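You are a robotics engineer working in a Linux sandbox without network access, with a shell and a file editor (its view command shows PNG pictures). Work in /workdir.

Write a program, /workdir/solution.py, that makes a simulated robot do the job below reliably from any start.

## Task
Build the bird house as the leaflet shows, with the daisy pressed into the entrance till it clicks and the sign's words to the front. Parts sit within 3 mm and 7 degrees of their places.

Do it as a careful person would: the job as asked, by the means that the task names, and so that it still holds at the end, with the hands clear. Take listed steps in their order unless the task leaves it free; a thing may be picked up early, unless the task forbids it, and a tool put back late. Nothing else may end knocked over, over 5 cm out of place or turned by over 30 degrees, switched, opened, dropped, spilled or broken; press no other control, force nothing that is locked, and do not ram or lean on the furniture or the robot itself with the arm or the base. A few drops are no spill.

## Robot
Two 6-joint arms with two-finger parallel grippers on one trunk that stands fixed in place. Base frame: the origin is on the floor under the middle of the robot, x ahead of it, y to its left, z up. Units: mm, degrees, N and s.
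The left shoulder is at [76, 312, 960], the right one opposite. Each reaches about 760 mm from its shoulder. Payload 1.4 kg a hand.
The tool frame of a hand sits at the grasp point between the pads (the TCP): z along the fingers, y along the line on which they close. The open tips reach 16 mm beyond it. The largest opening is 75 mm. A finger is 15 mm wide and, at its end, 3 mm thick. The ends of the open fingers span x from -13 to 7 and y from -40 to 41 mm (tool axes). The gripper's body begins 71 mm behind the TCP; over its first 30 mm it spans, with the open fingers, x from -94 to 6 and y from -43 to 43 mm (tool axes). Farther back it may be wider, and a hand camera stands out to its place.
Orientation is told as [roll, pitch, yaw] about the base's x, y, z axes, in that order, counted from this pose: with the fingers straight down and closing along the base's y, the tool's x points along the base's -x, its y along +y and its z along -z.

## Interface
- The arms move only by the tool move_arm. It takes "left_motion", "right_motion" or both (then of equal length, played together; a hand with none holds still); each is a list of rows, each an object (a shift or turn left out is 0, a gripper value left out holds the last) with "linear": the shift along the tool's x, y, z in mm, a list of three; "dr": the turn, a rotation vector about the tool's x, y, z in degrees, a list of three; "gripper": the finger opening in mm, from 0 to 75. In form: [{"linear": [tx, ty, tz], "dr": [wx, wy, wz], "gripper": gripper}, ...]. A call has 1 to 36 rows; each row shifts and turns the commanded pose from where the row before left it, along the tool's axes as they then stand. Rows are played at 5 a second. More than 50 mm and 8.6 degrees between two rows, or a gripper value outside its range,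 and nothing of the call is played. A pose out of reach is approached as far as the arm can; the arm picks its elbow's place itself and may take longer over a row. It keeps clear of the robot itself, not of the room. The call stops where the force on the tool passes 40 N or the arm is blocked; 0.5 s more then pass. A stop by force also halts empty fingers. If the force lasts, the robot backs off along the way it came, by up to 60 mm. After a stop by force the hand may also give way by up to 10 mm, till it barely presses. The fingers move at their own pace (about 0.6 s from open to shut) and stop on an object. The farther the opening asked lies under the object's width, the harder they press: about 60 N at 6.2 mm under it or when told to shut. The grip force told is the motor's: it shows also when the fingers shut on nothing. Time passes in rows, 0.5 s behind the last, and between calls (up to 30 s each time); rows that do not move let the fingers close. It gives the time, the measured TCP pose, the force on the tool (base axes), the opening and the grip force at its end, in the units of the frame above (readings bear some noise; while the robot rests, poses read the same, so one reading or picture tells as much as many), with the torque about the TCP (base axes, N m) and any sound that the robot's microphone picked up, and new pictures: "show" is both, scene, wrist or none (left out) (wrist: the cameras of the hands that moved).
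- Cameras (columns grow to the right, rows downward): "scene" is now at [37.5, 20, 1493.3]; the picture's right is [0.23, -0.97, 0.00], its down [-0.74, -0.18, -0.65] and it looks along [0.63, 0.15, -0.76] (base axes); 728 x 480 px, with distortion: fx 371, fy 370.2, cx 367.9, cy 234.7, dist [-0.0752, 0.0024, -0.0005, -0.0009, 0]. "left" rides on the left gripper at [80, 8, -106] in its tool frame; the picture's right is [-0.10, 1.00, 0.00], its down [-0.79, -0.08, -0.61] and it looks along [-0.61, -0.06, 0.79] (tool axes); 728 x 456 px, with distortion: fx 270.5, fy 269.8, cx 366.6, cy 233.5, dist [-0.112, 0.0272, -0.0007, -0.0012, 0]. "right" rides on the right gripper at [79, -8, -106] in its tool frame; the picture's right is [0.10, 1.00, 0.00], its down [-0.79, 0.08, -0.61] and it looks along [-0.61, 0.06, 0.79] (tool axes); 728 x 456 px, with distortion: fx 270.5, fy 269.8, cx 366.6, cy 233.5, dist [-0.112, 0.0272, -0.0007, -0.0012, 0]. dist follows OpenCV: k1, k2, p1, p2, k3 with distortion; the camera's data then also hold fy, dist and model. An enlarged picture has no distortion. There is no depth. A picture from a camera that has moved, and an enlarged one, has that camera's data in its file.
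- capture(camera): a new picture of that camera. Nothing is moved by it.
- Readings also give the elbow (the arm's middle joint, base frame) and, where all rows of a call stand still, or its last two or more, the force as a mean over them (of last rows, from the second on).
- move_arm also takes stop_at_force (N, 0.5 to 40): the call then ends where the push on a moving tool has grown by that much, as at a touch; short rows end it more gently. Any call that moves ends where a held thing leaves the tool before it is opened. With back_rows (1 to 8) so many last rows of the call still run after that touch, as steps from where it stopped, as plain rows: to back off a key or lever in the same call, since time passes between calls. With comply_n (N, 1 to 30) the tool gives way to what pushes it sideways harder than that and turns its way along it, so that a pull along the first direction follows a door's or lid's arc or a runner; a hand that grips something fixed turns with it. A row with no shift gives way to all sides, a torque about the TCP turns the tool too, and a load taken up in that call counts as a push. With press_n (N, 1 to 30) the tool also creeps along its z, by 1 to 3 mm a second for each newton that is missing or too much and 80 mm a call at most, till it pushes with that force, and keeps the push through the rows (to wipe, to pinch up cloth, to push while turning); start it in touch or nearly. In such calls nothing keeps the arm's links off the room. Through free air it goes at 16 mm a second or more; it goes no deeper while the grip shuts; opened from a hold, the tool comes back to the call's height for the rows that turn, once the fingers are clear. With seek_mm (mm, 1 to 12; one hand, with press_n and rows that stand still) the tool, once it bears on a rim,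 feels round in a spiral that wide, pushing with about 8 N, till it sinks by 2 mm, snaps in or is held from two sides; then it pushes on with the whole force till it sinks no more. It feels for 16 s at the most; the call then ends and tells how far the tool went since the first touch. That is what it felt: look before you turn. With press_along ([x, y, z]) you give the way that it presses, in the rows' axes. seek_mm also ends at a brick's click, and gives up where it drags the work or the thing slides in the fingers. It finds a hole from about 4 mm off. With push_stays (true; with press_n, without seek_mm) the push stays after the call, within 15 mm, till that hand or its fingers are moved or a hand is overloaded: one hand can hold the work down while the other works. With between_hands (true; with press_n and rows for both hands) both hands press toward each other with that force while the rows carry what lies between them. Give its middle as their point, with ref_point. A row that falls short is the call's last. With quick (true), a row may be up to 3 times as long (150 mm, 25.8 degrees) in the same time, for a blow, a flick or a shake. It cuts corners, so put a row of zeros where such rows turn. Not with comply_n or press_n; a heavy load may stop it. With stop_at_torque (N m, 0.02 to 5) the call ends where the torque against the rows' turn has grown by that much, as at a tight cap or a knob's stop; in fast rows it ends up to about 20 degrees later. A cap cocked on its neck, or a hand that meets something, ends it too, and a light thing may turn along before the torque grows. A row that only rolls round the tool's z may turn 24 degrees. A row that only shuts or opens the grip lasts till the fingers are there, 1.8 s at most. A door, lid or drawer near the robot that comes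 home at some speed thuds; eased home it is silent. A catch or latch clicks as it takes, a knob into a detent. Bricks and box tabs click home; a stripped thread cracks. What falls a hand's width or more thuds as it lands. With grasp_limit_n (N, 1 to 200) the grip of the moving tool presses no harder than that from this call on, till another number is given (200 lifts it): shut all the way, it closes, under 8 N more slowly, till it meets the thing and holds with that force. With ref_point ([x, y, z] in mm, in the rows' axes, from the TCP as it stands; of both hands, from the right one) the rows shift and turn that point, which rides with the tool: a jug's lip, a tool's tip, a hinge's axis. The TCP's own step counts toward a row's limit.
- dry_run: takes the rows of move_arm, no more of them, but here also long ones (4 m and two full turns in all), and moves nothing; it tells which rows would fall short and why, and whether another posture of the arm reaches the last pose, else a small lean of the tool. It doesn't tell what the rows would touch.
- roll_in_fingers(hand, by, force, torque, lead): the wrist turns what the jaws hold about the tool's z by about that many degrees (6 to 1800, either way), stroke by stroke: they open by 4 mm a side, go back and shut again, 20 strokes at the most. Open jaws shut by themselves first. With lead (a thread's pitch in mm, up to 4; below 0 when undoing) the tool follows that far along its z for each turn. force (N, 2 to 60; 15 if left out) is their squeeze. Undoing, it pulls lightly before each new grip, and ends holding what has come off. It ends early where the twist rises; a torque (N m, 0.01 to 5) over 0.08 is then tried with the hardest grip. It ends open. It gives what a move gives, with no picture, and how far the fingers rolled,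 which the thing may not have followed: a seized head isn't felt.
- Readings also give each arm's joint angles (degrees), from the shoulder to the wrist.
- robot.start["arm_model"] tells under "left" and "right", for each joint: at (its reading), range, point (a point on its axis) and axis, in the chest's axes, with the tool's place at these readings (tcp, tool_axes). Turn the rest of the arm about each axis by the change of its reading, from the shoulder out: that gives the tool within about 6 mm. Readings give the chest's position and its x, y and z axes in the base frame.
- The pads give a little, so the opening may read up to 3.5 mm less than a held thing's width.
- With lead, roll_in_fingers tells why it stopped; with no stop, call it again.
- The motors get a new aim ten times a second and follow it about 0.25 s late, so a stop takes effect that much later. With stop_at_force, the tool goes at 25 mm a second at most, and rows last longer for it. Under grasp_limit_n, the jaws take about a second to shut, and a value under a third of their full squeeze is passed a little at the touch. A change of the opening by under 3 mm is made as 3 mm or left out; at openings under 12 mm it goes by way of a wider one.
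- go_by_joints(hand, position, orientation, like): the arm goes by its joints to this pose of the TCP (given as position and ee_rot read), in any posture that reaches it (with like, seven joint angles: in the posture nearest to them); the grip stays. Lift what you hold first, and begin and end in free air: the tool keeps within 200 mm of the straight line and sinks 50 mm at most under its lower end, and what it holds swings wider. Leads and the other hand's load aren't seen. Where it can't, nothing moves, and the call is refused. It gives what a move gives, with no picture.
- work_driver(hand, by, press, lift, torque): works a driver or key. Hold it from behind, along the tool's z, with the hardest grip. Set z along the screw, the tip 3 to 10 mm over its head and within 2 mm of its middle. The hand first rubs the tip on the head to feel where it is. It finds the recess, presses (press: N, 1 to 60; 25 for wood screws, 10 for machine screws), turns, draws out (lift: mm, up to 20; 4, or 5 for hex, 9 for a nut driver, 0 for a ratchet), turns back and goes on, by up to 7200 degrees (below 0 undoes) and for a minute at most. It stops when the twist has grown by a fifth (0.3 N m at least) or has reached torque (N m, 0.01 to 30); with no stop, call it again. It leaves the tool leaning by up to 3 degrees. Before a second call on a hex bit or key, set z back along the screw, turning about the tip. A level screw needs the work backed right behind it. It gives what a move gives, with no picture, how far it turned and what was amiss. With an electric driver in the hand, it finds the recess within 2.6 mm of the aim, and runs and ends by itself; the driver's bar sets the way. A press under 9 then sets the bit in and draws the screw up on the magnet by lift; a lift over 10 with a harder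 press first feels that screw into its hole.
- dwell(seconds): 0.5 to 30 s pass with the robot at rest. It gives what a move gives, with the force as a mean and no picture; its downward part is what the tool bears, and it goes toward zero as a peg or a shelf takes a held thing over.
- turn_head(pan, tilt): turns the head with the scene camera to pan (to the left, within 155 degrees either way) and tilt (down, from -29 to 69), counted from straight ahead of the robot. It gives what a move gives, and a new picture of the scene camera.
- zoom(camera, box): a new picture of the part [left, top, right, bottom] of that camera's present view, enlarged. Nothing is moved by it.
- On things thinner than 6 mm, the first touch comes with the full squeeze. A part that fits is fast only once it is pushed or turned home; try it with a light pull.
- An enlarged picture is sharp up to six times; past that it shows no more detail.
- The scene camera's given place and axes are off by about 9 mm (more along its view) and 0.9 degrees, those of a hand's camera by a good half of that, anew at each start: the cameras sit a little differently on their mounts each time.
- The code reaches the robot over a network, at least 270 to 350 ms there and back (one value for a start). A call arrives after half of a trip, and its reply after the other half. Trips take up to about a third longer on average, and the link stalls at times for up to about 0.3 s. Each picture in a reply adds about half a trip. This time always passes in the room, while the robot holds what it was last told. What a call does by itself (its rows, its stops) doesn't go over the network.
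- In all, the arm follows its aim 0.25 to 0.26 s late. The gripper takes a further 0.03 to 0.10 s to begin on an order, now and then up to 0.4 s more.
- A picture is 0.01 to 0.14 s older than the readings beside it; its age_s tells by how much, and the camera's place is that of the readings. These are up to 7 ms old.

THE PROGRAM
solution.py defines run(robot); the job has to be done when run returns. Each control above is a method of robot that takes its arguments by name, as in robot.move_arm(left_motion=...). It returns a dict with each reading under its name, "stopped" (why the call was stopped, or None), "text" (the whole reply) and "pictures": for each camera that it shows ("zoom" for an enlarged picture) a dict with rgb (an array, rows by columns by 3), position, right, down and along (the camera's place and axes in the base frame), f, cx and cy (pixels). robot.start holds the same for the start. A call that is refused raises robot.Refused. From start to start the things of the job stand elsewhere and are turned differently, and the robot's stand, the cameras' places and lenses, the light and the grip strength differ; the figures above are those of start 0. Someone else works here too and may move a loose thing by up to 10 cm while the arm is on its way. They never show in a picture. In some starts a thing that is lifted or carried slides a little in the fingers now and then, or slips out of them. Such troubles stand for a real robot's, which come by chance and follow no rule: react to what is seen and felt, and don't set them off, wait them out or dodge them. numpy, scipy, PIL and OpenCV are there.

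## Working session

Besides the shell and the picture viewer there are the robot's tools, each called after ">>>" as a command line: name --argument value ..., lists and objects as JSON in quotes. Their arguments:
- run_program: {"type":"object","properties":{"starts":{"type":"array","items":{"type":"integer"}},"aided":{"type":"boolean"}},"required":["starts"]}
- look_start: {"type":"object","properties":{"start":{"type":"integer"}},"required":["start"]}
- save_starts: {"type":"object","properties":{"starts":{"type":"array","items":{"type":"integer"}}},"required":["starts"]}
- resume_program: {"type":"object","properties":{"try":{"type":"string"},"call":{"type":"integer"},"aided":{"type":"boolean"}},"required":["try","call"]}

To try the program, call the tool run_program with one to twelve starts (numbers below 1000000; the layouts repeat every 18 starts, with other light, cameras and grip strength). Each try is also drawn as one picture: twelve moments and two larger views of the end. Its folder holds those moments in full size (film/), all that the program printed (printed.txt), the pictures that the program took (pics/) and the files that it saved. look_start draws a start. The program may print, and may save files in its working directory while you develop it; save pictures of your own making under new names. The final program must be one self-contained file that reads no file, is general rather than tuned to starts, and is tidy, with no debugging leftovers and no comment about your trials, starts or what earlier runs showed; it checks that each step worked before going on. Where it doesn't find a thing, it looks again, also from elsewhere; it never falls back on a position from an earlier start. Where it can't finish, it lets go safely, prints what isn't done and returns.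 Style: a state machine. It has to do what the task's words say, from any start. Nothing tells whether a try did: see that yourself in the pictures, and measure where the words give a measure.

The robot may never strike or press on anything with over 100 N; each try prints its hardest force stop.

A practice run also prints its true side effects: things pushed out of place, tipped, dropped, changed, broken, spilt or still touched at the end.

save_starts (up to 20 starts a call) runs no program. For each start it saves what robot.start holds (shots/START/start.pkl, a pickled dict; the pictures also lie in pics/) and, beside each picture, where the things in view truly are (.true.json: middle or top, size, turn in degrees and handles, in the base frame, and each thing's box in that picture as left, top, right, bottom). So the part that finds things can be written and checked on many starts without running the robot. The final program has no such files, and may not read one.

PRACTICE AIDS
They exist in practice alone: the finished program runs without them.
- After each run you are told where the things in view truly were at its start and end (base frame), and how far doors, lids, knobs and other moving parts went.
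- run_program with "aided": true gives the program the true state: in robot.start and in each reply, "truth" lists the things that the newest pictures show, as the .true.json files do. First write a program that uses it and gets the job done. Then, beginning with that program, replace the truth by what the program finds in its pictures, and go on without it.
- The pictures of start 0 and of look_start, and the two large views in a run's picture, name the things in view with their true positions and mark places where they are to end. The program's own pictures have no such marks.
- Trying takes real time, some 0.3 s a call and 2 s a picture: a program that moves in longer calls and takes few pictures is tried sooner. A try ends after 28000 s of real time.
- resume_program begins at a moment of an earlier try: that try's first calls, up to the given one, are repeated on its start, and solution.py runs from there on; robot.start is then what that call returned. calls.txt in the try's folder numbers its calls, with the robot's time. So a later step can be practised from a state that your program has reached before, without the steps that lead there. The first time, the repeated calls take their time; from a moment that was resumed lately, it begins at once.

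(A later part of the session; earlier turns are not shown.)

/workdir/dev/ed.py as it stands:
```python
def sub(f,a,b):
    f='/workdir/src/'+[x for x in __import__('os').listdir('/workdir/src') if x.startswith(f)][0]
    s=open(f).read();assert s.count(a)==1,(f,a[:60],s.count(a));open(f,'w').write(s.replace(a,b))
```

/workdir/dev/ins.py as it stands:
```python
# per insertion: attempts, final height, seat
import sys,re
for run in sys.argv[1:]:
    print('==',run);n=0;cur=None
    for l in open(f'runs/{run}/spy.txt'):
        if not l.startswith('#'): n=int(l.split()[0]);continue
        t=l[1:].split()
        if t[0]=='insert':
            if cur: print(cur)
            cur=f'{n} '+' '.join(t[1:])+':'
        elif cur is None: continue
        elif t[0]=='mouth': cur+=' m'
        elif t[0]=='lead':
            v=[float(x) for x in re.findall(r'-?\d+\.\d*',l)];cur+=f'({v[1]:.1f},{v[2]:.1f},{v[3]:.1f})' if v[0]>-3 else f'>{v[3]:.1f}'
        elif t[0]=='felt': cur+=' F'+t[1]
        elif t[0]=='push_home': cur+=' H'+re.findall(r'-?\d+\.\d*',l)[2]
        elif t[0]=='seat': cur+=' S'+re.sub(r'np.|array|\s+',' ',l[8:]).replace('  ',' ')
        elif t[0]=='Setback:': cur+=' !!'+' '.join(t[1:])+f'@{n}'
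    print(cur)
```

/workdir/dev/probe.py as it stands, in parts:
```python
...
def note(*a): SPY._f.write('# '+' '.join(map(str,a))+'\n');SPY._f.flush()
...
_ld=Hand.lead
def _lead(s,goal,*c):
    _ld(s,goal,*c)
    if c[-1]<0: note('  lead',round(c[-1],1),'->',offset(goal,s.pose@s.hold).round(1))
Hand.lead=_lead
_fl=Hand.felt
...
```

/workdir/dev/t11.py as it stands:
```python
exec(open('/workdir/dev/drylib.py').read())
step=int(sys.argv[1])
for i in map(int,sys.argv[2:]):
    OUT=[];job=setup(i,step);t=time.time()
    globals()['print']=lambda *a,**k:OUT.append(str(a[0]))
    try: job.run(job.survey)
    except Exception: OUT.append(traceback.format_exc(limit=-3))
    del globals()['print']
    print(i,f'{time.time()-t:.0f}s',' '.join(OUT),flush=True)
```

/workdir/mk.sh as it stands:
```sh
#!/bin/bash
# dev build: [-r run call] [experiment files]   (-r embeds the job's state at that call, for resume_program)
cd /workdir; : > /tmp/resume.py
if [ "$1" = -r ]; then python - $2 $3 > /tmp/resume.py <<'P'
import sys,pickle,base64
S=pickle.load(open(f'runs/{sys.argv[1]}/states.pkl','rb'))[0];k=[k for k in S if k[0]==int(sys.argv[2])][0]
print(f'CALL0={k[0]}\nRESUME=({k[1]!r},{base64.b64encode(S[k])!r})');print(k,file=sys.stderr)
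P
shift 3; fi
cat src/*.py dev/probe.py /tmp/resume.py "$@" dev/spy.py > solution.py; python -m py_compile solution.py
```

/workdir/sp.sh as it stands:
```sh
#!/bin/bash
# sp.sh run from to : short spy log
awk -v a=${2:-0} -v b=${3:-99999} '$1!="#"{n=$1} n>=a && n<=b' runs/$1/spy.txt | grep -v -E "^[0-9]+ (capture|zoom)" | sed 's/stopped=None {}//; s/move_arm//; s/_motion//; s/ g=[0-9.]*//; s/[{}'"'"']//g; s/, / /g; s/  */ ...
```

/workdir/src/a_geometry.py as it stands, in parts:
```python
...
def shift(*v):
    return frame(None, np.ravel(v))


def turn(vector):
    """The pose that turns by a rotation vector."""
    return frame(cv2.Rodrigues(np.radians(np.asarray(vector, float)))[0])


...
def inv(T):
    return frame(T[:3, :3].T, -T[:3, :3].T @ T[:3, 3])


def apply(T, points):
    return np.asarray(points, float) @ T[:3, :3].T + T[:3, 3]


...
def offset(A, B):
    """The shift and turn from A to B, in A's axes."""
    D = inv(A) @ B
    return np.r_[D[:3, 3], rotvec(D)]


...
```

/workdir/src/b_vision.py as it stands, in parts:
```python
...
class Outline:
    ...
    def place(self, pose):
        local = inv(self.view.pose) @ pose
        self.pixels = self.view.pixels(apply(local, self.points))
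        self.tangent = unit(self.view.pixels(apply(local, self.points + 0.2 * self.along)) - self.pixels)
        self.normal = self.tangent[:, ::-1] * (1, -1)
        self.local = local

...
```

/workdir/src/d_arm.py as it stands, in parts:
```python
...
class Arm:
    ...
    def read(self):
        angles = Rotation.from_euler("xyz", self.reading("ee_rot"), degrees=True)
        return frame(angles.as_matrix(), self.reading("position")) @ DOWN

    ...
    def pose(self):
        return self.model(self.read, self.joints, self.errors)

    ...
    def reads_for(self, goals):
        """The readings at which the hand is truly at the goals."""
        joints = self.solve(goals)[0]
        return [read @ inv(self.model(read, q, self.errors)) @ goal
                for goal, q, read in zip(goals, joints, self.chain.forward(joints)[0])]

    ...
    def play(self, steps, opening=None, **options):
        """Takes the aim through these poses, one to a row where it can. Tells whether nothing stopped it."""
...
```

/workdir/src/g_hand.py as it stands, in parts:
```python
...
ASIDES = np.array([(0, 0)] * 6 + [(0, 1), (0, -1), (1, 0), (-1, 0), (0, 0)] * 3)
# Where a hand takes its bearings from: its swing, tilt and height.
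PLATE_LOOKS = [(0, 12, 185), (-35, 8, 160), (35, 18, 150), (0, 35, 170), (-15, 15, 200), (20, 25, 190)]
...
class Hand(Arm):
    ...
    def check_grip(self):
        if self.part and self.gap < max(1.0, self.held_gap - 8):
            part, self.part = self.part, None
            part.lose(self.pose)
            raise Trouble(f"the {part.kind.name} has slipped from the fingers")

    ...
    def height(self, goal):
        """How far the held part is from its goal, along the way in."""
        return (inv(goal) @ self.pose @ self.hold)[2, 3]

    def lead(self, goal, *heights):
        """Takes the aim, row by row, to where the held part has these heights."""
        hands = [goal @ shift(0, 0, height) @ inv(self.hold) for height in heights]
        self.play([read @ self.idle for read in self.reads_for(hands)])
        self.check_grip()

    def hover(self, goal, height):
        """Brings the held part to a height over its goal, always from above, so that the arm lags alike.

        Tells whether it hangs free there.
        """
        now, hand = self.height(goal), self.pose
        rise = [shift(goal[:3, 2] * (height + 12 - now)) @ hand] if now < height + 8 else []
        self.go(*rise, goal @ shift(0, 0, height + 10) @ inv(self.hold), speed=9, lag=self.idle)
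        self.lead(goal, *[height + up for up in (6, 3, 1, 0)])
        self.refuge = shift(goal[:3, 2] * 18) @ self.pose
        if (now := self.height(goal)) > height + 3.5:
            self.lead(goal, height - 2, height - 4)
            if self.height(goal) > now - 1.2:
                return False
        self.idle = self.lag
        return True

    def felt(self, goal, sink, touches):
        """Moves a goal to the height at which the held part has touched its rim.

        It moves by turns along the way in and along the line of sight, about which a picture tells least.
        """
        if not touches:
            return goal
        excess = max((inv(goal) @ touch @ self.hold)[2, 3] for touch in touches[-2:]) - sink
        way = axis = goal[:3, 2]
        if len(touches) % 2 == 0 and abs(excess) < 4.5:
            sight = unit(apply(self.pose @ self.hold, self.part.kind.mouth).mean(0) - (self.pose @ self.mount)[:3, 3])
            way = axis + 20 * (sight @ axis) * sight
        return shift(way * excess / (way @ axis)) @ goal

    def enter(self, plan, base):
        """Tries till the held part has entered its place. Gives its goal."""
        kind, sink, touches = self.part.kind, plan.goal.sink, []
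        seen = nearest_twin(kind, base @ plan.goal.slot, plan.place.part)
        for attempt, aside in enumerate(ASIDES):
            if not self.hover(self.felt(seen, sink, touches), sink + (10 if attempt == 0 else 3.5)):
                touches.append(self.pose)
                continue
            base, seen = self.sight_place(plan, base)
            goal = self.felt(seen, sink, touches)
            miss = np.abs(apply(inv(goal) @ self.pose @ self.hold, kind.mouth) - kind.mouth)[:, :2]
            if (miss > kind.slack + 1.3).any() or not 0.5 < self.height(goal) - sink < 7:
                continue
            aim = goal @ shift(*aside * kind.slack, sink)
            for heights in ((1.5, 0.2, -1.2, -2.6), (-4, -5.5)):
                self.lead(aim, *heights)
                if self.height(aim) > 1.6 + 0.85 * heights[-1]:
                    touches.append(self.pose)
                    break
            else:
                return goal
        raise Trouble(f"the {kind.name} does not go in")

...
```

```bash
cd /workdir && awk '$1>=250 && $1<=258 || $1>=292 && $1<=301' runs/028_start4/vision.txt | cut -c1-150; ./sp.sh 028_start4 295 301 170; python dev/show.py 028_start4 299 300 311 312 319 320
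```

```text
250 side wall sup=0.92 n=45 d=[ 0.04  0.01 -0.01 -0.02 -0.03 -0.01] at=[381.  387.2 755.9] yaw=-92.3 up=1.00
251 post sup=0.73 n=122 d=[ 0.   -0.2  -0.11  0.    0.04  0.07] at=[395.3  61.7 765.5] yaw=2.9 up=1.00
251 post sup=0.67 n=122 d=[0.14 0.03 0.02 0.14 0.16 0.01] at=[483.3 -18.4 765.7] yaw=3.1 up=1.00
251 post sup=0.74 n=123 d=[ 0.09  0.02 -0.06  0.07  0.03  0.17] at=[479.2  65.7 765.7] yaw=3.1 up=1.00
251 post sup=0.77 n=123 d=[-0.08 -0.1  -0.17  0.1   0.01 -0.44] at=[399.3 -22.2 765.6] yaw=-87.8 up=1.00
254 left sup=0.84 n=315 d=[-0.3  -2.07 -1.94 -0.56  0.56 -0.42] at=[396.9 322.5 754.1] yaw=-92.7 up=1.00
254 side wall sup=0.90 n=36 d=[ 0.16  0.31 -0.08 -0.12 -0.25 -0.01] at=[373.7 257.5 753.5] yaw=-92.7 up=1.00
254 side wall sup=0.91 n=36 d=[-0.48  0.45  0.13 -0.04 -0.14  0.09] at=[373.8 258.2 753.7] yaw=-92.6 up=1.00
295 plate sup=0.99 n=164 d=[-0.    0.    0.04 -0.   -0.   -0.  ] at=[417.4  20.5 766. ] yaw=-87.1 up=1.00
295 left sup=0.83 n=361 d=[-0.01 -0.05  0.03  0.    0.    0.01] at=[398.9 322.1 756. ] yaw=-92.3 up=1.00
295 right sup=0.75 n=167 d=[ 0.01  0.08  0.04  0.   -0.    0.  ] at=[ 414.8 -270.5  756. ] yaw=-90.9 up=1.00
296 entrance gable sup=0.86 n=173 d=[ 0.11 -0.06 -0.01 -0.04 -0.05 -0.04] at=[485.4 252.4 755.9] yaw=-92.3 up=1.00
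297 post sup=0.73 n=122 d=[ 0.01 -0.17 -0.12  0.01  0.04  0.01] at=[395.4  61.8 765.5] yaw=2.9 up=1.00
297 post sup=0.80 n=97 d=[-0.13  0.24 -0.12  0.08  0.17 -2.91] at=[483.2 -18.1 765.6] yaw=0.3 up=1.00
297 post sup=0.74 n=123 d=[ 0.15  0.05 -0.02  0.1  -0.03  0.14] at=[479.2  65.7 765.7] yaw=3.1 up=1.00
297 post sup=0.76 n=122 d=[ 0.07  0.08 -0.09 -0.54  0.19  0.25] at=[399.3 -22.3 765.5] yaw=-87.4 up=1.00
297 side wall sup=0.88 n=20 d=[-0.08  0.19 -0.01  0.15 -0.16  0.07] at=[441.4 -20.1 766.1] yaw=3.2 up=1.00
300 left sup=0.84 n=325 d=[-1.13 -0.91 -1.4  -0.22  0.35 -0.39] at=[398.  323.3 754.6] yaw=-92.7 up=1.00
300 side wall sup=0.95 n=37 d=[ 0.19 -0.5   0.23 -0.07 -0.23  0.11] at=[381.1 388.7 755.2] yaw=87.4 up=1.00
300 side wall sup=0.95 n=37 d=[ 0.14 -0.58  0.25 -0.1  -0.21  0.05] at=[381.2 388.6 755.3] yaw=87.3 up=1.00
# choose side wall None
# pick side wall 5 L4/30
298 left: 25 t=515.6 p=[377.9 358.6 885.9] r=[-1.7 -31.2 91.1] f=[0.0 0.8 0.3] gap=18.2 
301 left: 6 t=519.0 p=[378.9 373.5 860.6] r=[-1.8 -31.9 90.8] f=[0.3 -1.3 1.5] gap=18.2 
```

View /workdir/dev/v.png

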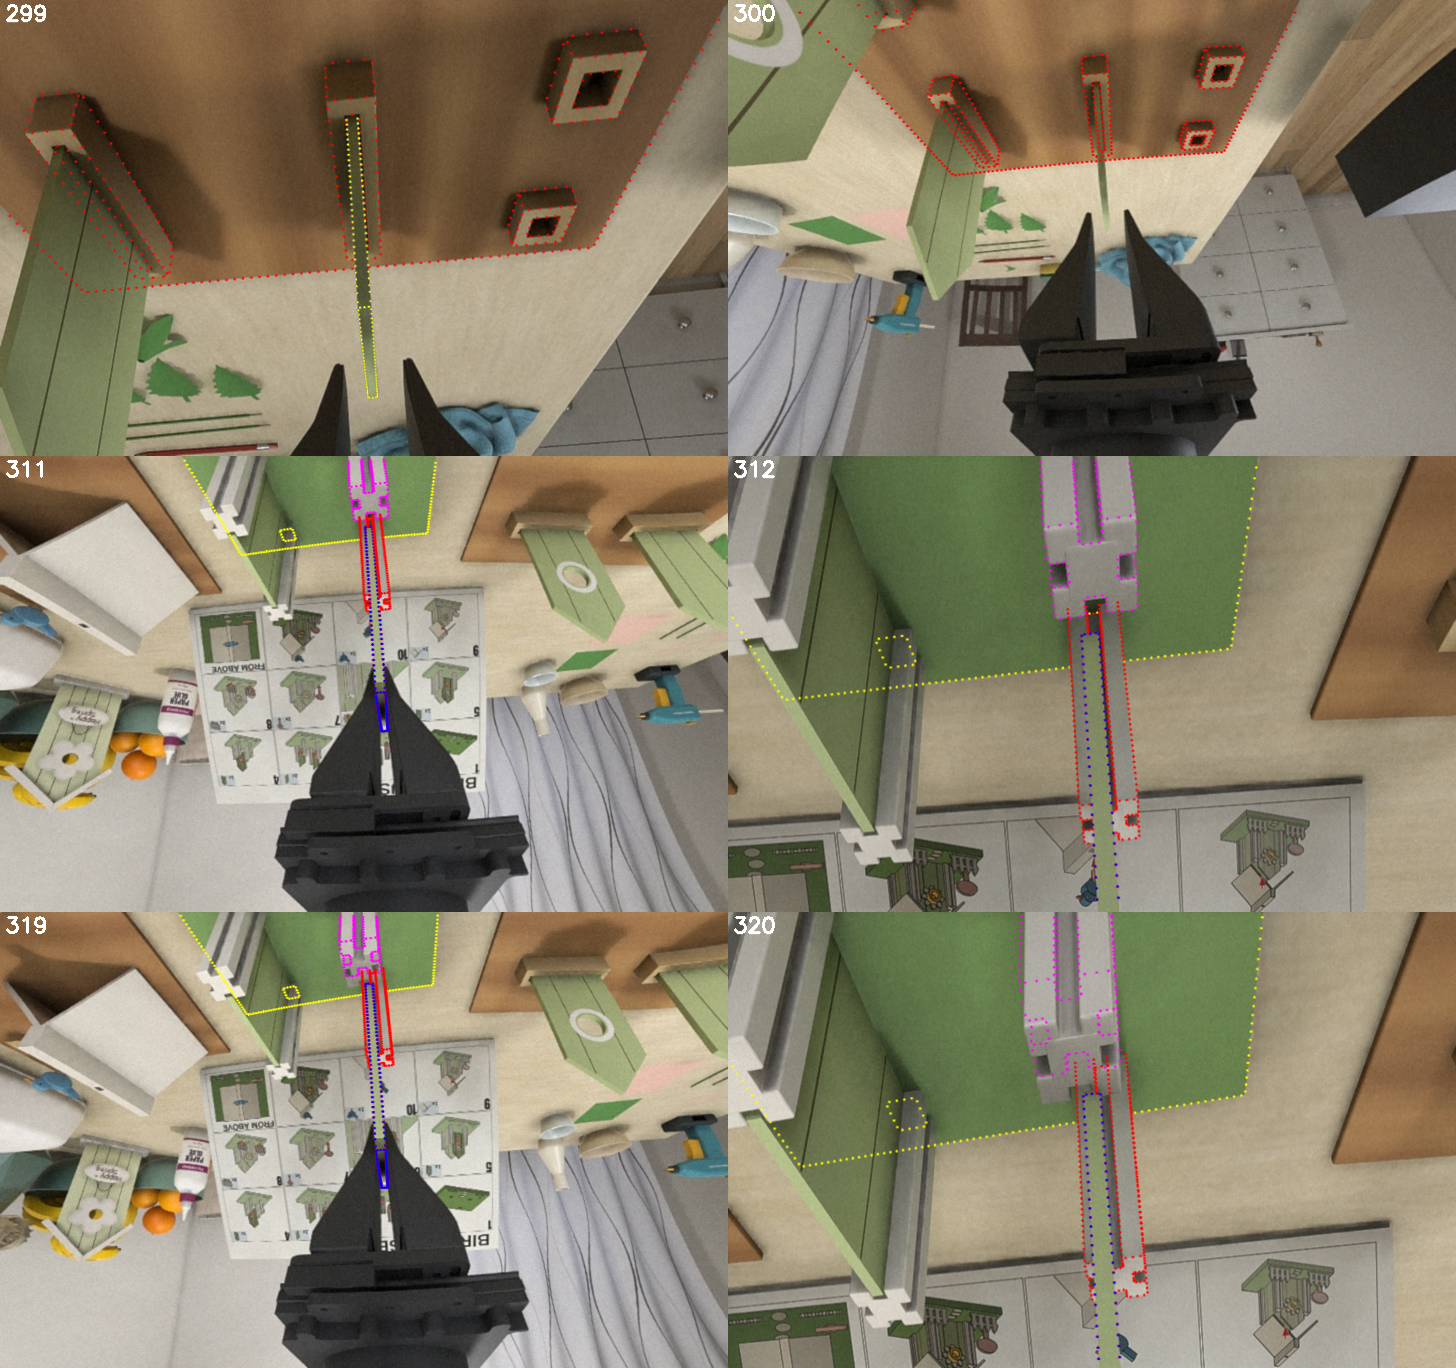

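```bash
cd /workdir && ./sp.sh 028_start44 466 542 150 | grep "^#" | awk '{printf "%s;", $0} /lead/{print ""}' | sed 's/# //g; s/mouth//g' | cut -c1-260; echo; ./sp.sh 028_start21 640 735 150 | grep "^#" | awk '{printf "%s;", $0} /lead/{print ""}' | sed 's/# //g; s/mouth//g' | cut -c1-300; python dev/show.py 028_start44 473 474 480 481
```

```text
 [[-0.8 2.8 44.5]] rot [-0.6 -2.2 -7.8] lag [-0.2 -0.5 1.1];insert daisy 8 R30/-10; [[-0.4 0.3 10.8]] rot [-1. -1.7 -0.1] lag [-0.6 0.2 1.4]; [[0.1 -0.8 3.1]] rot [-0. -0. -0.2] lag [0.9 0.2 2.3];lead -2.6 -> [ 0.4 0.9 -1.3 0. 0. 0.5];
lead -5.5 -> [ 0.3 1.1 -1.7 0.1 -0.1 0.8];
felt [0.0,0.0,-1.7]; [[-0.1 0.8 2.2]] rot [ 0.2 -0.3 0.3] lag [-0. 0.4 1.4];felt [0.0,0.0,-0.6];lead -2.6 -> [ 0. 0.1 0.2 -0.1 -0.1 0.1];
felt [0.1,-0.1,-0.4]; [[-0.7 -0.2 3.0]] rot [-0.3 0.3 -0.1] lag [-0.1 1.2 1.3];felt [0.1,-0.1,-0.4];lead -2.6 -> [ 0.9 -0.5 -0.1 -0.2 -0.3 0.3];
felt [0.0,0.0,-0.4]; [[0.6 -0.3 2.6]] rot [-0. -0.2 -0.2] lag [0. 0.6 1. ];felt [0.0,-0.0,-0.7];lead -2.6 -> [ 0.4 0.8 -0.1 0.1 -0. 0.2];
felt [0.2,-0.2,-0.7]; [[0.3 0.5 3.2]] rot [0.1 0.3 0.2] lag [0.2 0.4 1.2];felt [0.1,-0.1,-0.4];lead -2.6 -> [ 0.4 -0. 0.1 0.1 -0.3 0.6];
felt [0.0,-0.0,-0.3]; [[0.3 -0.2 3.7]] rot [-0.1 -0.5 0. ] lag [-0.2 0.1 1.8];felt [0.0,-0.0,-0.4];lead -2.6 -> [ 0. -0.4 -0. -0.1 -0.1 0.4];
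felt [0.1,-0.1,-0.4]; [[-0.3 0.8 3.0]] rot [-0.1 0.2 0.2] lag [-0.8 0.3 1.8];felt [0.1,-0.1,-0.5];lead -2.6 -> [-0.9 1.1 -0.5 -0.1 0.1 0.3];
felt [0.0,-0.0,-0.6]; [[-0.0 -0.4 2.7]] rot [-0.1 0.1 -0. ] lag [-0.5 0.3 1.7];felt [0.0,-0.0,-0.7];lead -2.6 -> [ 0.1 -0.5 -0.1 -0.1 0.1 0.2];
felt [0.2,-0.2,-0.8]; [[0.4 -0.3 2.4]] rot [-0.1 -0.2 0. ] lag [-0.1 0.1 1.2];felt [0.1,-0.1,-0.5];lead -2.6 -> [ 0.2 0. -2.5 -0.2 -0.3 -0.1];
lead -5.5 -> [-0.2 0.1 -5.7 -0. -0.3 -0. ];
release daisy 8 R30/-10;check daisy 8 R30/-10;seat (np.True_ array([-0.2 -0.5 -0.5 -0.7 0.5 -0.5]));survey daisy 8 R30/-10;

steady sign 9 R6/10;carry sign 9 R6/10; [[2.5 -1.3 39.9]] rot [ 0.2 -0.1 -0. ] lag [-0.5 1.2 0.4];insert sign 9 R6/10; [[1.2 0.4 5.3]] rot [-0.5 -1.2 0.3] lag [-1.1 1.4 -3.8];lead -2.6 -> [-0.6 0.7 3.4 0.3 0.3 0. ];
felt [0.0,0.0,3.4]; [[-0.2 -0.2 7.9]] rot [ 0.1 0.1 -0.3] lag [-1.1 1. -2.7];felt [0.0,0.0,3.4];lead -2.6 -> [-1.1 0.4 0.3 0.3 0.3 -0.1];
felt [2.3,0.1,3.8]; [[2.5 -0.1 4.8]] rot [-0.1 -0.1 0.3] lag [-1.2 0.2 -4.7];felt [1.9,0.1,3.3];lead -2.6 -> [-1.2 0.7 0.1 -0. 0.2 0.3];
felt [0.0,0.0,3.4]; [[-0.4 2.0 10.4]] rot [ 0. 0.3 -0.2] lag [-0.3 1.4 -1.4];felt [0.0,0.0,3.5];felt [0.0,0.0,3.5]; [[0.4 1.1 4.2]] rot [-0.4 0.4 -0. ] lag [-1.4 2.5 -4.1];felt [-0.0,-0.0,3.6];lead -2.6 -> [-0.2 0.4 0.3 0.2 0.2 0.1];
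felt [2.3,0.1,3.9]; [[2.3 -1.4 8.1]] rot [0. 0. 0.] lag [-1.3 1.4 -3.6];felt [2.4,0.1,4.2];lead -2.6 -> [-0.5 0. -1.3 0.3 0.2 -0. ];
lead -5.5 -> [-0.1 -0. -1.9 0.2 0.1 0. ];
felt [0.0,0.0,4.2]; [[0.7 0.3 8.2]] rot [ 0.1 -0.1 0.1] lag [-1.8 1.6 -2.9];felt [-0.0,0.0,4.1];lead -2.6 -> [-0.1 1.2 -0.7 -0. 0.2 -0.1];
lead -5.5 -> [-1. 0.9 0.1 0.2 0.3 0.1];
felt [2.5,0.1,4.2]; [[0.4 -0.5 9.1]] rot [ 0.2 0.1 -0. ] lag [-0.4 1.5 -1.6];felt [2.4,0.1,4.1];lead -2.6 -> [-0.3 -0.7 -0.9 0.2 0.1 -0.1];
lead -5.5 -> [-0.4 -0.9 -1.1 0.3 0.2 -0. ];
felt [-0.0,0.0,4.1]; [[-0.6 0.8 7.8]] rot [ 0.1 -0.1 0.2] lag [ 0.3 1.9 -1.8];felt [0.0,0.0,4.4];lead -2.6 -> [ 0.7 -0.7 -0.4 -0.3 -0.3 -0.1];
felt [2.4,0.1,4.0]; [[3.7 -1.6 4.0]] rot [-0.5 -0.2 -0.2] lag [-1.4 1.3 -5. ];felt [2.2,0.2,3.8];felt [2.2,0.2,3.8]; [[3.7 -0.5 6.4]] rot [-0.1 -0.2 -0. ] lag [-2.6 1.2 -5.9];felt [2.4,0.1,4.0];lead -2.6 -> [-2.2 1.8 3.7 0.4 0.4 -0. ];
felt [0.0,0.0,7.8]; [[-1.1 3.3 10.9]] rot [ 0.6 0.8 -0.3] lag [-1.1 2.6 -2.1];felt [0.0,-0.0,7.4];felt [0.0,-0.0,7.4]; [[1.8 -0.3 8.4]] rot [-0.5 -0.5 -0.1] lag [-2.1 2.2 -4.1];felt [0.0,-0.0,7.0];lead -2.6 -> [ 0. -0.4 -3.4 -0.1 -0. 0.3];
lead -5.5 -> [-0.4 -0.2 -3.9 0.1 0.2 0.3];
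push_home [ 2.2 0.2 8.6 0.1 -0.1 0.5];Setback: the sign sticks on its way in.;recover sign 9 R6/10;survey sign 9 R6/10;choose sign None;steady sign 9 R6/0.0;carry sign 9 R6/0.0; [[2.2 0.8 30.0]] rot [ 0.5 1.1 -0.6] lag [-1.2 2.7 -1.5];insert sign 9 R6/0.0; [[2.0 -0.1 5.1]] rot [-0.4 -0.7 0.2] lag [-
lead -5.5 -> [ 1.7 -1.7 -8.3 -0.1 -0.3 0.2];Traceback (most recent call last):
  File "/workdir/dev/show.py", line 22, in <module>
    ims=show(a[0],[int(x) for x in a[1:]],not raw);sheet(ims,2 if len(ims)>1 else 1,size=(728,456))
  File "/workdir/dev/show.py", line 12, in show
    v=pic(run,c)
  File "/workdir/dev/show.py", line 7, in pic
    return load(fs[len(fs)-len(ns)+ns.index(n)])
                                   ~~~~~~~~^^^
ValueError: 474 is not in list
```

View /workdir/dev/v.png

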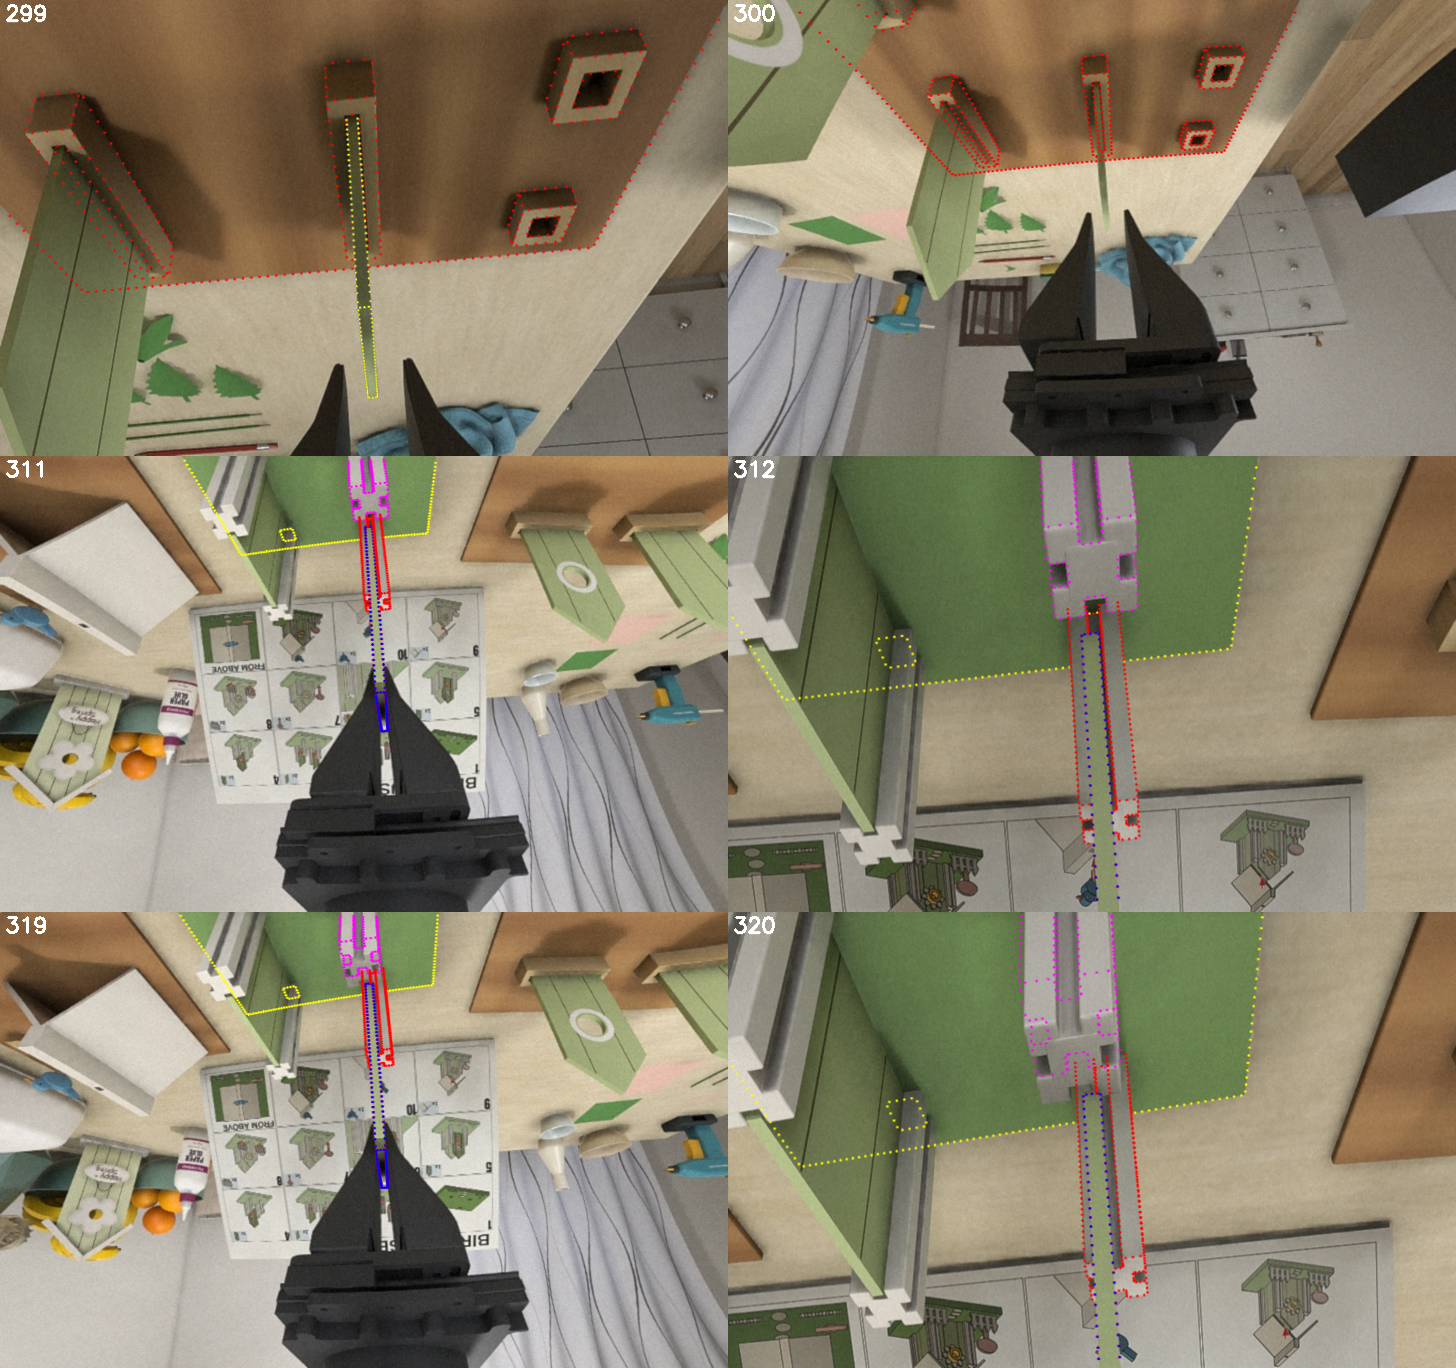

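```bash
cd /workdir && python - <<'E'
exec(open('/workdir/dev/ed.py').read())
sub('g_hand','''    def lead(self, goal, *heights):
        """Takes the aim, row by row, to where the held part has these heights."""
        hands = [goal @ shift(0, 0, height) @ inv(self.hold) for height in heights]
        self.play([read @ self.idle for read in self.reads_for(hands)])
        self.check_grip()
''','''    def lead(self, goal, shifts):
        """Takes the aim, row by row, to where the held part is so shifted from a goal. Gives its height then."""
        self.play([read @ self.idle for read in self.reads_for([goal @ shift(s) @ inv(self.hold) for s in shifts])])
        self.check_grip()
        return self.height(goal)
''')
sub('g_hand','''        self.lead(goal, *[height + up for up in (6, 3, 1, 0)])
        self.refuge = shift(goal[:3, 2] * 18) @ self.pose
        if (now := self.height(goal)) > height + 3.5:
            self.lead(goal, height - 2, height - 4)
            if self.height(goal) > now - 1.2:
                return False
''','''        now = self.lead(goal, np.outer(np.add(height, (6, 3, 1, 0)), Z))
        self.refuge = shift(goal[:3, 2] * 18) @ self.pose
        if now > height + 1.8 and self.lead(goal, np.outer(np.add(height, (-1.7, -3.4)), Z)) > now - 1.0:
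            return False
''')
sub('g_hand','''        excess = max((inv(goal) @ touch @ self.hold)[2, 3] for touch in touches[-2:]) - sink
''','''        heights = sorted((inv(goal) @ touch @ self.hold)[2, 3] for touch in touches[-3:])
        excess = heights[len(heights) // 2] - sink
''')
sub('g_hand','''            for heights in ((1.5, 0.2, -1.2, -2.6), (-4, -5.5)):
                self.lead(aim, *heights)
                if self.height(aim) > 1.6 + 0.85 * heights[-1]:
                    touches.append(self.pose)
                    break
            else:
                return goal
''','''            if self.lead(aim, TOUCHING) < -0.6 and self.lead(aim, SINKING) < -3.1:
                return goal
            touches.append(self.pose)
            if self.lead(aim, np.r_[RUBBING, SINKING]) < min(-3.1, (inv(aim) @ touches[-1] @ self.hold)[2, 3] - 1.5):
                return goal
''')
sub('g_hand','''# Where a hand takes its bearings from''','''# The ways of the aim onto a rim, round on it and into the place.
TOUCHING, SINKING = np.outer((1.5, 0.2, -1.2, -2.6), Z), np.outer((-4, -5.5), Z)
RUBBING = np.array([apply(turn(Z * 45 * k), (r, 0, -2.8)) for k, r in enumerate([*np.linspace(1.5, 3.5, 16), 2, 0])])
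# Where a hand takes its bearings from''')
s=open('dev/probe.py').read()
a=s.index('def _lead(');b=s.index('Hand.lead=_lead')
s=s[:a]+'''def _lead(s,goal,c):
    r=_ld(s,goal,c)
    if c[-1][2]<0: note('  rub' if len(c)>9 else '  lead',round(c[-1][2],1),'->',offset(goal,s.pose@s.hold).round(1))
    return r
'''+s[b:]
open('dev/probe.py','w').write(s)
s=open('dev/ins.py').read()
s=s.replace("        elif t[0]=='felt'","        elif t[0]=='rub':\n            v=[float(x) for x in re.findall(r'-?\\d+\\.\\d*',l)];cur+=f'R({v[1]:.1f},{v[2]:.1f},{v[3]:.1f})'\n        elif t[0]=='felt'")
s=s.replace("cur+=' F'+t[1]","cur+=' F'+t[1].split(',')[2][:-1]+('s' if abs(float(t[1].split(',')[0][1:]))>.2 else '')")
open('dev/ins.py','w').write(s)
E
./mk.sh; OMP_NUM_THREADS=1 python dev/t11.py 12 3 | cut -c1-300
```

```text
3 2s roo:R14/30 bir:R53/40 The bird house is built.
```

>>> run_program --starts '[11,25,21,4,5,12]'

```text
start 11: the program ran to its end; ended at 467 s after 234 calls; force stops 0; side effects: none; picture: runs/029_start11/film.png
truly, at the start (base frame, mm): lawn plate middle [550.0, -13.0, 758.0], turned 92.0 degrees; corner post middle [415.0, 366.0, 812.0], turned -84.0 degrees; corner post middle [423.0, 296.0, 812.0], turned -84.0 degrees; corner post middle [431.0, 227.0, 812.0], turned -84.0 degrees; corner post middle [439.0, 157.0, 812.0], turned -84.0 degrees; side wall middle [509.0, 336.0, 806.0], turned -84.0 degrees; side wall middle [524.0, 207.0, 806.0], turned -84.0 degrees; plain gable middle [619.0, 348.0, 833.0], turned -84.0 degrees; entrance gable middle [633.0, 219.0, 833.0], turned -84.0 degrees; pitched roof middle [613.0, -246.0, 802.0], turned -91.0 degrees; picket fence middle [424.0, -203.0, 782.0], turned -91.0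 degrees; picket fence middle [422.0, -303.0, 782.0], turned -91.0 degrees; garden sign middle [501.0, -384.0, 800.0], turned -91.0 degrees; wooden bird middle [656.0, -378.0, 778.0], turned 24.0 degrees; daisy ring middle [501.0, -268.0, 768.0], turned -120.0 degrees; art brush middle [390.0, -590.0, 755.0], turned -90.0 degrees
truly, at the end (base frame, mm): lawn plate middle [457.0, 16.0, 758.0], turned -91.0 degrees; corner post middle [415.0, 366.0, 812.0], turned -84.0 degrees; corner post middle [423.0, 296.0, 812.0], turned -84.0 degrees; corner post middle [439.0, 157.0, 812.0], turned -84.0 degrees; corner post middle [436.0, -25.0, 811.0], turned 91.0 degrees; side wall middle [509.0, 336.0, 806.0], turned -84.0 degrees; side wall middle [524.0, 207.0, 806.0], turned -84.0 degrees; plain gable middle [619.0, 348.0, 833.0], turned -84.0 degrees; entrance gable middle [633.0, 219.0, 833.0], turned -84.0 degrees; pitched roof middle [613.0, -246.0, 802.0], turned -91.0 degrees; picket fence middle [424.0, -203.0, 782.0], turned -91.0 degrees; picket fence middle [422.0, -303.0, 782.0], turned -91.0 degrees; garden sign middle [501.0, -384.0, 800.0], turned -91.0 degrees; wooden bird middle [656.0, -378.0, 778.0], turned 24.0 degrees; daisy ring middle [501.0, -268.0, 768.0], turned -120.0 degrees; art brush middle [390.0, -590.0, 755.0], turned -90.0 degrees
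Setback: the right arm was stopped on its way.
   at call 120
Setback: the right arm was stopped on its way.
   at call 121
Setback: the right arm was stopped on its way.
   at call 122
Setback: the right arm was stopped on its way.
   at call 123
Setback: the post has slid in the fingers.
   at call 171
Setback: the post has slid in the fingers.
   at call 203
Not done: post, post, post, side wall, side wall, plain gable, entrance gable, daisy, sign, fence, fence, roof, bird
cpu 35.155581961 calls 234 t 467.1

start 25: the program ran to its end; ended at 1477 s after 716 calls; force stops 0; side effects: house post on the floor; picture: runs/029_start25/film.png
truly, at the start (base frame, mm): lawn plate middle [478.0, -51.0, 758.0], turned -11.0 degrees; corner post middle [381.0, 350.0, 812.0], turned -89.0 degrees; corner post middle [382.0, 280.0, 812.0], turned -89.0 degrees; corner post middle [383.0, 210.0, 812.0], turned -89.0 degrees; corner post middle [384.0, 140.0, 812.0], turned -89.0 degrees; side wall middle [472.0, 311.0, 806.0], turned -89.0 degrees; side wall middle [473.0, 181.0, 806.0], turned -89.0 degrees; plain gable middle [582.0, 312.0, 833.0], turned -89.0 degrees; entrance gable middle [583.0, 182.0, 833.0], turned -89.0 degrees; pitched roof middle [575.0, -300.0, 802.0], turned -90.0 degrees; picket fence middle [385.0, -260.0, 782.0], turned -90.0 degrees; picket fence middle [385.0, -360.0, 782.0], turned -90.0 degrees; garden sign middle [465.0, -440.0, 800.0], turned -90.0 degrees; wooden bird middle [650.0, -454.0, 772.0], turned 34.0 degrees; daisy ring middle [350.0, -466.0, 768.0], turned -155.0 degrees; roof board middle [495.0, -345.0, 759.0], turned -90.0 degrees
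truly, at the end (base frame, mm): lawn plate middle [427.0, -29.0, 758.0], turned -91.0 degrees; corner post middle [227.0, -519.0, 10.0], turned -176.0 degrees; corner post middle [492.0, 11.0, 811.0], turned -91.0 degrees; corner post middle [489.0, -72.0, 811.0], turned -91.0 degrees; corner post middle [408.0, 14.0, 811.0], turned 179.0 degrees; side wall middle [427.0, -50.0, 768.0], turned 25.0 degrees; side wall middle [450.0, 12.0, 816.0], turned -2.0 degrees; plain gable middle [491.0, -30.0, 843.0], turned -93.0 degrees; entrance gable middle [459.0, -247.0, 763.0], turned -12.0 degrees; pitched roof middle [575.0, -300.0, 802.0], turned -90.0 degrees; picket fence middle [385.0, -260.0, 782.0], turned -90.0 degrees; picket fence middle [385.0, -360.0, 782.0], turned -90.0 degrees; garden sign middle [465.0, -440.0, 800.0], turned -90.0 degrees; wooden bird middle [650.0, -454.0, 772.0], turned 34.0 degrees; daisy ring middle [460.0, -240.0, 769.0], turned 45.0 degrees; art brush middle [340.0, -640.0, 755.0], turned -90.0 degrees
Setback: the daisy is not to be seen in its place.
   at call 537
Setback: the entrance gable is not where it was.
   at call 576
Setback: the daisy has slid in the fingers.
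   at call 607
Setback: the post is not where it was.
   at call 684
Setback: the post has slid in the fingers.
   at call 707
Not done: post, side wall, entrance gable, daisy, sign, fence, fence, roof, bird
cpu 227.499790309 calls 716 t 1476.6

start 21: the program ran to its end; ended at 1307 s after 686 calls; force stops 0; side effects: none; picture: runs/029_start21/film.png
truly, at the start (base frame, mm): lawn plate middle [331.0, 16.0, 758.0], turned -99.0 degrees; corner post middle [224.0, 416.0, 812.0], turned -92.0 degrees; corner post middle [221.0, 346.0, 812.0], turned -92.0 degrees; corner post middle [218.0, 276.0, 812.0], turned -92.0 degrees; corner post middle [216.0, 206.0, 812.0], turned -92.0 degrees; side wall middle [312.0, 372.0, 806.0], turned -92.0 degrees; side wall middle [307.0, 242.0, 806.0], turned -92.0 degrees; plain gable middle [422.0, 368.0, 833.0], turned -92.0 degrees; entrance gable middle [417.0, 238.0, 833.0], turned -92.0 degrees; pitched roof middle [436.0, -233.0, 802.0], turned -96.0 degrees; picket fence middle [252.0, -172.0, 782.0], turned -96.0 degrees; picket fence middle [241.0, -271.0, 782.0], turned -96.0 degrees; garden sign middle [311.0, -360.0, 800.0], turned -96.0 degrees; wooden bird middle [425.0, -376.0, 779.0], turned -96.0 degrees; daisy ring middle [325.0, -214.0, 768.0], turned 32.0 degrees; roof board middle [352.0, -269.0, 759.0], turned -96.0 degrees
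truly, at the end (base frame, mm): lawn plate middle [426.0, 29.0, 758.0], turned -91.0 degrees; corner post middle [405.0, -12.0, 811.0], turned 179.0 degrees; corner post middle [491.0, 73.0, 811.0], turned 179.0 degrees; corner post middle [528.0, -15.0, 803.0], turned 178.0 degrees; corner post middle [406.0, 74.0, 811.0], turned -91.0 degrees; side wall middle [448.0, 74.0, 816.0], turned -180.0 degrees; side wall middle [446.0, -12.0, 816.0], turned 0.0 degrees; plain gable middle [488.0, 33.0, 847.0], turned -94.0 degrees; entrance gable middle [417.0, 238.0, 833.0], turned -92.0 degrees; pitched roof middle [436.0, -233.0, 802.0], turned -96.0 degrees; picket fence middle [252.0, -172.0, 782.0], turned -96.0 degrees; picket fence middle [241.0, -271.0, 782.0], turned -96.0 degrees; garden sign middle [311.0, -360.0, 800.0], turned -96.0 degrees; wooden bird middle [425.0, -376.0, 779.0], turned -96.0 degrees; daisy ring middle [325.0, -214.0, 768.0], turned 32.0 degrees; art brush middle [190.0, -590.0, 755.0], turned -90.0 degrees
truly, parts that move: thirty second key slides from 0 (shut) to 2 (open) mm: -0 at the start, -0 to -0 on the way, -0 at the end
Setback: the plate or board is not where it was.
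   at call 313
Setback: the plate or board is not where it was.
   at call 343
Setback: the plate or board is not where it was.
   at call 372
Setback: the plate or board is not where it was.
   at call 465
Setback: the plate or board is not where it was.
   at call 478
Setback: the plate or board is not where it was.
   at call 489
Setback: the plate or board is not where it was.
   at call 577
Setback: the plain gable is not to be seen in its place.
   at call 633
Setback: the plain gable is not to be seen in its place.
   at call 685
Not done: plain gable, entrance gable, daisy, sign, fence, fence, roof, bird
cpu 108.025673646 calls 686 t 1306.7

start 4: the program ran to its end; ended at 1970 s after 1010 calls; force stops 1, the hardest at 41 N; side effects: none; picture: runs/029_start4/film.png
truly, at the start (base frame, mm): lawn plate middle [410.0, 16.0, 758.0], turned -88.0 degrees; corner post middle [288.0, 426.0, 812.0], turned -93.0 degrees; corner post middle [285.0, 356.0, 812.0], turned -93.0 degrees; corner post middle [282.0, 287.0, 812.0], turned -93.0 degrees; corner post middle [278.0, 217.0, 812.0], turned -93.0 degrees; side wall middle [376.0, 382.0, 806.0], turned -93.0 degrees; side wall middle [370.0, 252.0, 806.0], turned -93.0 degrees; plain gable middle [486.0, 377.0, 833.0], turned -93.0 degrees; entrance gable middle [480.0, 247.0, 833.0], turned -93.0 degrees; pitched roof middle [486.0, -233.0, 802.0], turned -91.0 degrees; picket fence middle [297.0, -188.0, 782.0], turned -91.0 degrees; picket fence middle [295.0, -288.0, 782.0], turned -91.0 degrees; garden sign middle [373.0, -370.0, 800.0], turned -91.0 degrees; wooden bird middle [538.0, -393.0, 778.0], turned -162.0 degrees; daisy ring middle [354.0, -225.0, 768.0],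 turned -152.0 degrees; roof board middle [405.0, -276.0, 759.0], turned -91.0 degrees
truly, at the end (base frame, mm): lawn plate middle [435.0, 27.0, 758.0], turned -92.0 degrees; corner post middle [413.0, -14.0, 811.0], turned 177.0 degrees; corner post middle [417.0, 70.0, 811.0], turned -1.0 degrees; entrance gable middle [416.0, 27.0, 843.0], turned -92.0 degrees; pitched roof middle [465.0, 25.0, 900.0], turned -92.0 degrees; picket fence middle [365.0, -30.0, 780.0], turned -92.0 degrees; picket fence middle [370.0, 89.0, 780.0], turned 88.0 degrees; garden sign middle [392.0, 102.0, 798.0], turned -92.0 degrees; wooden bird middle [465.0, 27.0, 957.0], turned -92.0 degrees; daisy ring middle [410.0, 27.0, 850.0], turned 88.0 degrees; art brush middle [240.0, -590.0, 755.0], turned -90.0 degrees; gel swatch tile middle [340.0, -500.0, 751.0], turned -90.0 degrees; gel swatch tile middle [340.0, -590.0, 751.0], turned -90.0 degrees; gel pot lid middle [350.0, -730.0, 783.0], turned -90.0 degrees; thirty second key middle [507.0, -559.0, 849.0], slid to -0.0 (shut 0.0, open 2.0); sixty second key middle [507.0, -589.0, 849.0], slid to -0.0 (shut 0.0, open 2.0)
truly, parts that move: thirty second key slides from 0 (shut) to 2 (open) mm: -0 at the start, -0 to -0 on the way, -0 at the end; sixty second key slides from 0 (shut) to 2 (open) mm: -0 at the start, -0 to -0 on the way, -0 at the end
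Setback: the bird does not sit right.
   at call 747
Setback: the bird does not sit right.
   at call 823
Setback: the bird does not sit right.
   at call 865
Setback: the bird does not sit right.
   at call 923
Setback: the bird does not sit right.
   at call 965
Setback: the bird does not sit right.
   at call 1008
Not done: bird
cpu 226.825653006 calls 1010 t 1969.7

start 5: the program ran to its end; ended at 1238 s after 673 calls; force stops 0; side effects: none; picture: runs/029_start5/film.png
truly, at the start (base frame, mm): lawn plate middle [438.0, 105.0, 758.0], turned -94.0 degrees; corner post middle [337.0, 483.0, 812.0], turned -88.0 degrees; corner post middle [339.0, 413.0, 812.0], turned -88.0 degrees; corner post middle [341.0, 343.0, 812.0], turned -88.0 degrees; corner post middle [343.0, 273.0, 812.0], turned -88.0 degrees; side wall middle [428.0, 446.0, 806.0], turned -88.0 degrees; side wall middle [432.0, 316.0, 806.0], turned -88.0 degrees; plain gable middle [538.0, 449.0, 833.0], turned -88.0 degrees; entrance gable middle [542.0, 319.0, 833.0], turned -88.0 degrees; pitched roof middle [516.0, -145.0, 802.0], turned -90.0 degrees; picket fence middle [326.0, -105.0, 782.0], turned -90.0 degrees; picket fence middle [326.0, -205.0, 782.0], turned -90.0 degrees; garden sign middle [406.0, -285.0, 800.0], turned -90.0 degrees; wooden bird middle [521.0, -288.0, 779.0], turned -90.0 degrees; daisy ring middle [412.0, -183.0, 768.0], turned -94.0 degrees; roof board middle [436.0, -190.0, 759.0], turned -90.0 degrees
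truly, at the end (base frame, mm): lawn plate middle [423.0, 76.0, 758.0], turned -89.0 degrees; corner post middle [404.0, 33.0, 811.0], turned -89.0 degrees; corner post middle [487.0, 119.0, 811.0], turned -180.0 degrees; corner post middle [403.0, 117.0, 811.0], turned -87.0 degrees; plain gable middle [488.0, 77.0, 843.0], turned -89.0 degrees; entrance gable middle [404.0, 75.0, 843.0], turned -89.0 degrees; pitched roof middle [445.0, 76.0, 900.0], turned -89.0 degrees; picket fence middle [355.0, 134.0, 780.0], turned -89.0 degrees; picket fence middle [356.0, 15.0, 780.0], turned -89.0 degrees; garden sign middle [376.0, 148.0, 798.0], turned -89.0 degrees; wooden bird middle [446.0, 77.0, 957.0], turned -89.0 degrees; daisy ring middle [399.0, 75.0, 850.0], turned 91.0 degrees; art brush middle [290.0, -490.0, 755.0], turned -90.0 degrees; gel pot lid middle [400.0, -630.0, 783.0], turned -90.0 degrees; gel swatch tile middle [390.0, -490.0, 751.0], turned -90.0 degrees; gel pot middle [400.0, -630.0, 768.0], turned -90.0 degrees
truly, parts that move: thirty second key slides from 0 (shut) to 2 (open) mm: -0 at the start, -0 to -0 on the way, -0 at the end; sixty second key slides from 0 (shut) to 2 (open) mm: -0 at the start, -0 to -0 on the way, -0 at the end
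The bird house is built.
cpu 99.308943112 calls 673 t 1235.6

start 12: the program ran to its end; ended at 1635 s after 831 calls; force stops 0; side effects: none; picture: runs/029_start12/film.png
truly, at the start (base frame, mm): lawn plate middle [350.0, 42.0, 758.0], turned -82.0 degrees; corner post middle [223.0, 446.0, 812.0], turned -88.0 degrees; corner post middle [226.0, 376.0, 812.0], turned -88.0 degrees; corner post middle [228.0, 306.0, 812.0], turned -88.0 degrees; corner post middle [231.0, 236.0, 812.0], turned -88.0 degrees; side wall middle [315.0, 409.0, 806.0], turned -88.0 degrees; side wall middle [319.0, 279.0, 806.0], turned -88.0 degrees; plain gable middle [425.0, 413.0, 833.0], turned -88.0 degrees; entrance gable middle [429.0, 283.0, 833.0], turned -88.0 degrees; pitched roof middle [418.0, -203.0, 802.0], turned -89.0 degrees; picket fence middle [227.0, -168.0, 782.0], turned -89.0 degrees; picket fence middle [230.0, -268.0, 782.0], turned -89.0 degrees; garden sign middle [312.0, -346.0, 800.0], turned -89.0 degrees; wooden bird middle [468.0, -333.0, 778.0], turned -167.0 degrees; daisy ring middle [260.0, -373.0, 768.0], turned -1.0 degrees; roof board middle [339.0, -250.0, 759.0], turned -89.0 degrees
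truly, at the end (base frame, mm): lawn plate middle [417.0, 27.0, 758.0], turned -93.0 degrees; corner post middle [395.0, -13.0, 811.0], turned 85.0 degrees; corner post middle [483.0, 66.0, 811.0], turned 177.0 degrees; corner post middle [479.0, -18.0, 811.0], turned 178.0 degrees; corner post middle [400.0, 70.0, 811.0], turned -92.0 degrees; side wall middle [441.0, 68.0, 816.0], turned 177.0 degrees; side wall middle [436.0, -16.0, 816.0], turned -4.0 degrees; plain gable middle [482.0, 23.0, 843.0], turned -93.0 degrees; entrance gable middle [398.0, 28.0, 843.0], turned -93.0 degrees; pitched roof middle [441.0, 26.0, 900.0], turned -93.0 degrees; picket fence middle [353.0, 91.0, 780.0], turned 87.0 degrees; picket fence middle [346.0, -29.0, 780.0], turned -93.0 degrees; garden sign middle [376.0, 103.0, 798.0], turned -94.0 degrees; wooden bird middle [441.0, 27.0, 957.0], turned -93.0 degrees; daisy ring middle [392.0, 28.0, 850.0], turned 87.0 degrees; art brush middle [190.0, -540.0, 755.0], turned -90.0 degrees
truly, parts that move: thirty second key slides from 0 (shut) to 2 (open) mm: -0 at the start, -0 to -0 on the way, -0 at the end; glue nozzle turns from 0 (shut) to 120 (open) degrees: 120 at the start, 120 to 120 on the way, 120 at the end
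Setback: the left arm was stopped on its way.
   at call 672
Setback: the left arm was stopped on its way.
   at call 673
Setback: the left arm was stopped on its way.
   at call 674
Setback: the roof has slid in the fingers.
   at call 761
The bird house is built.
cpu 192.782362209 calls 831 t 1632.8
```

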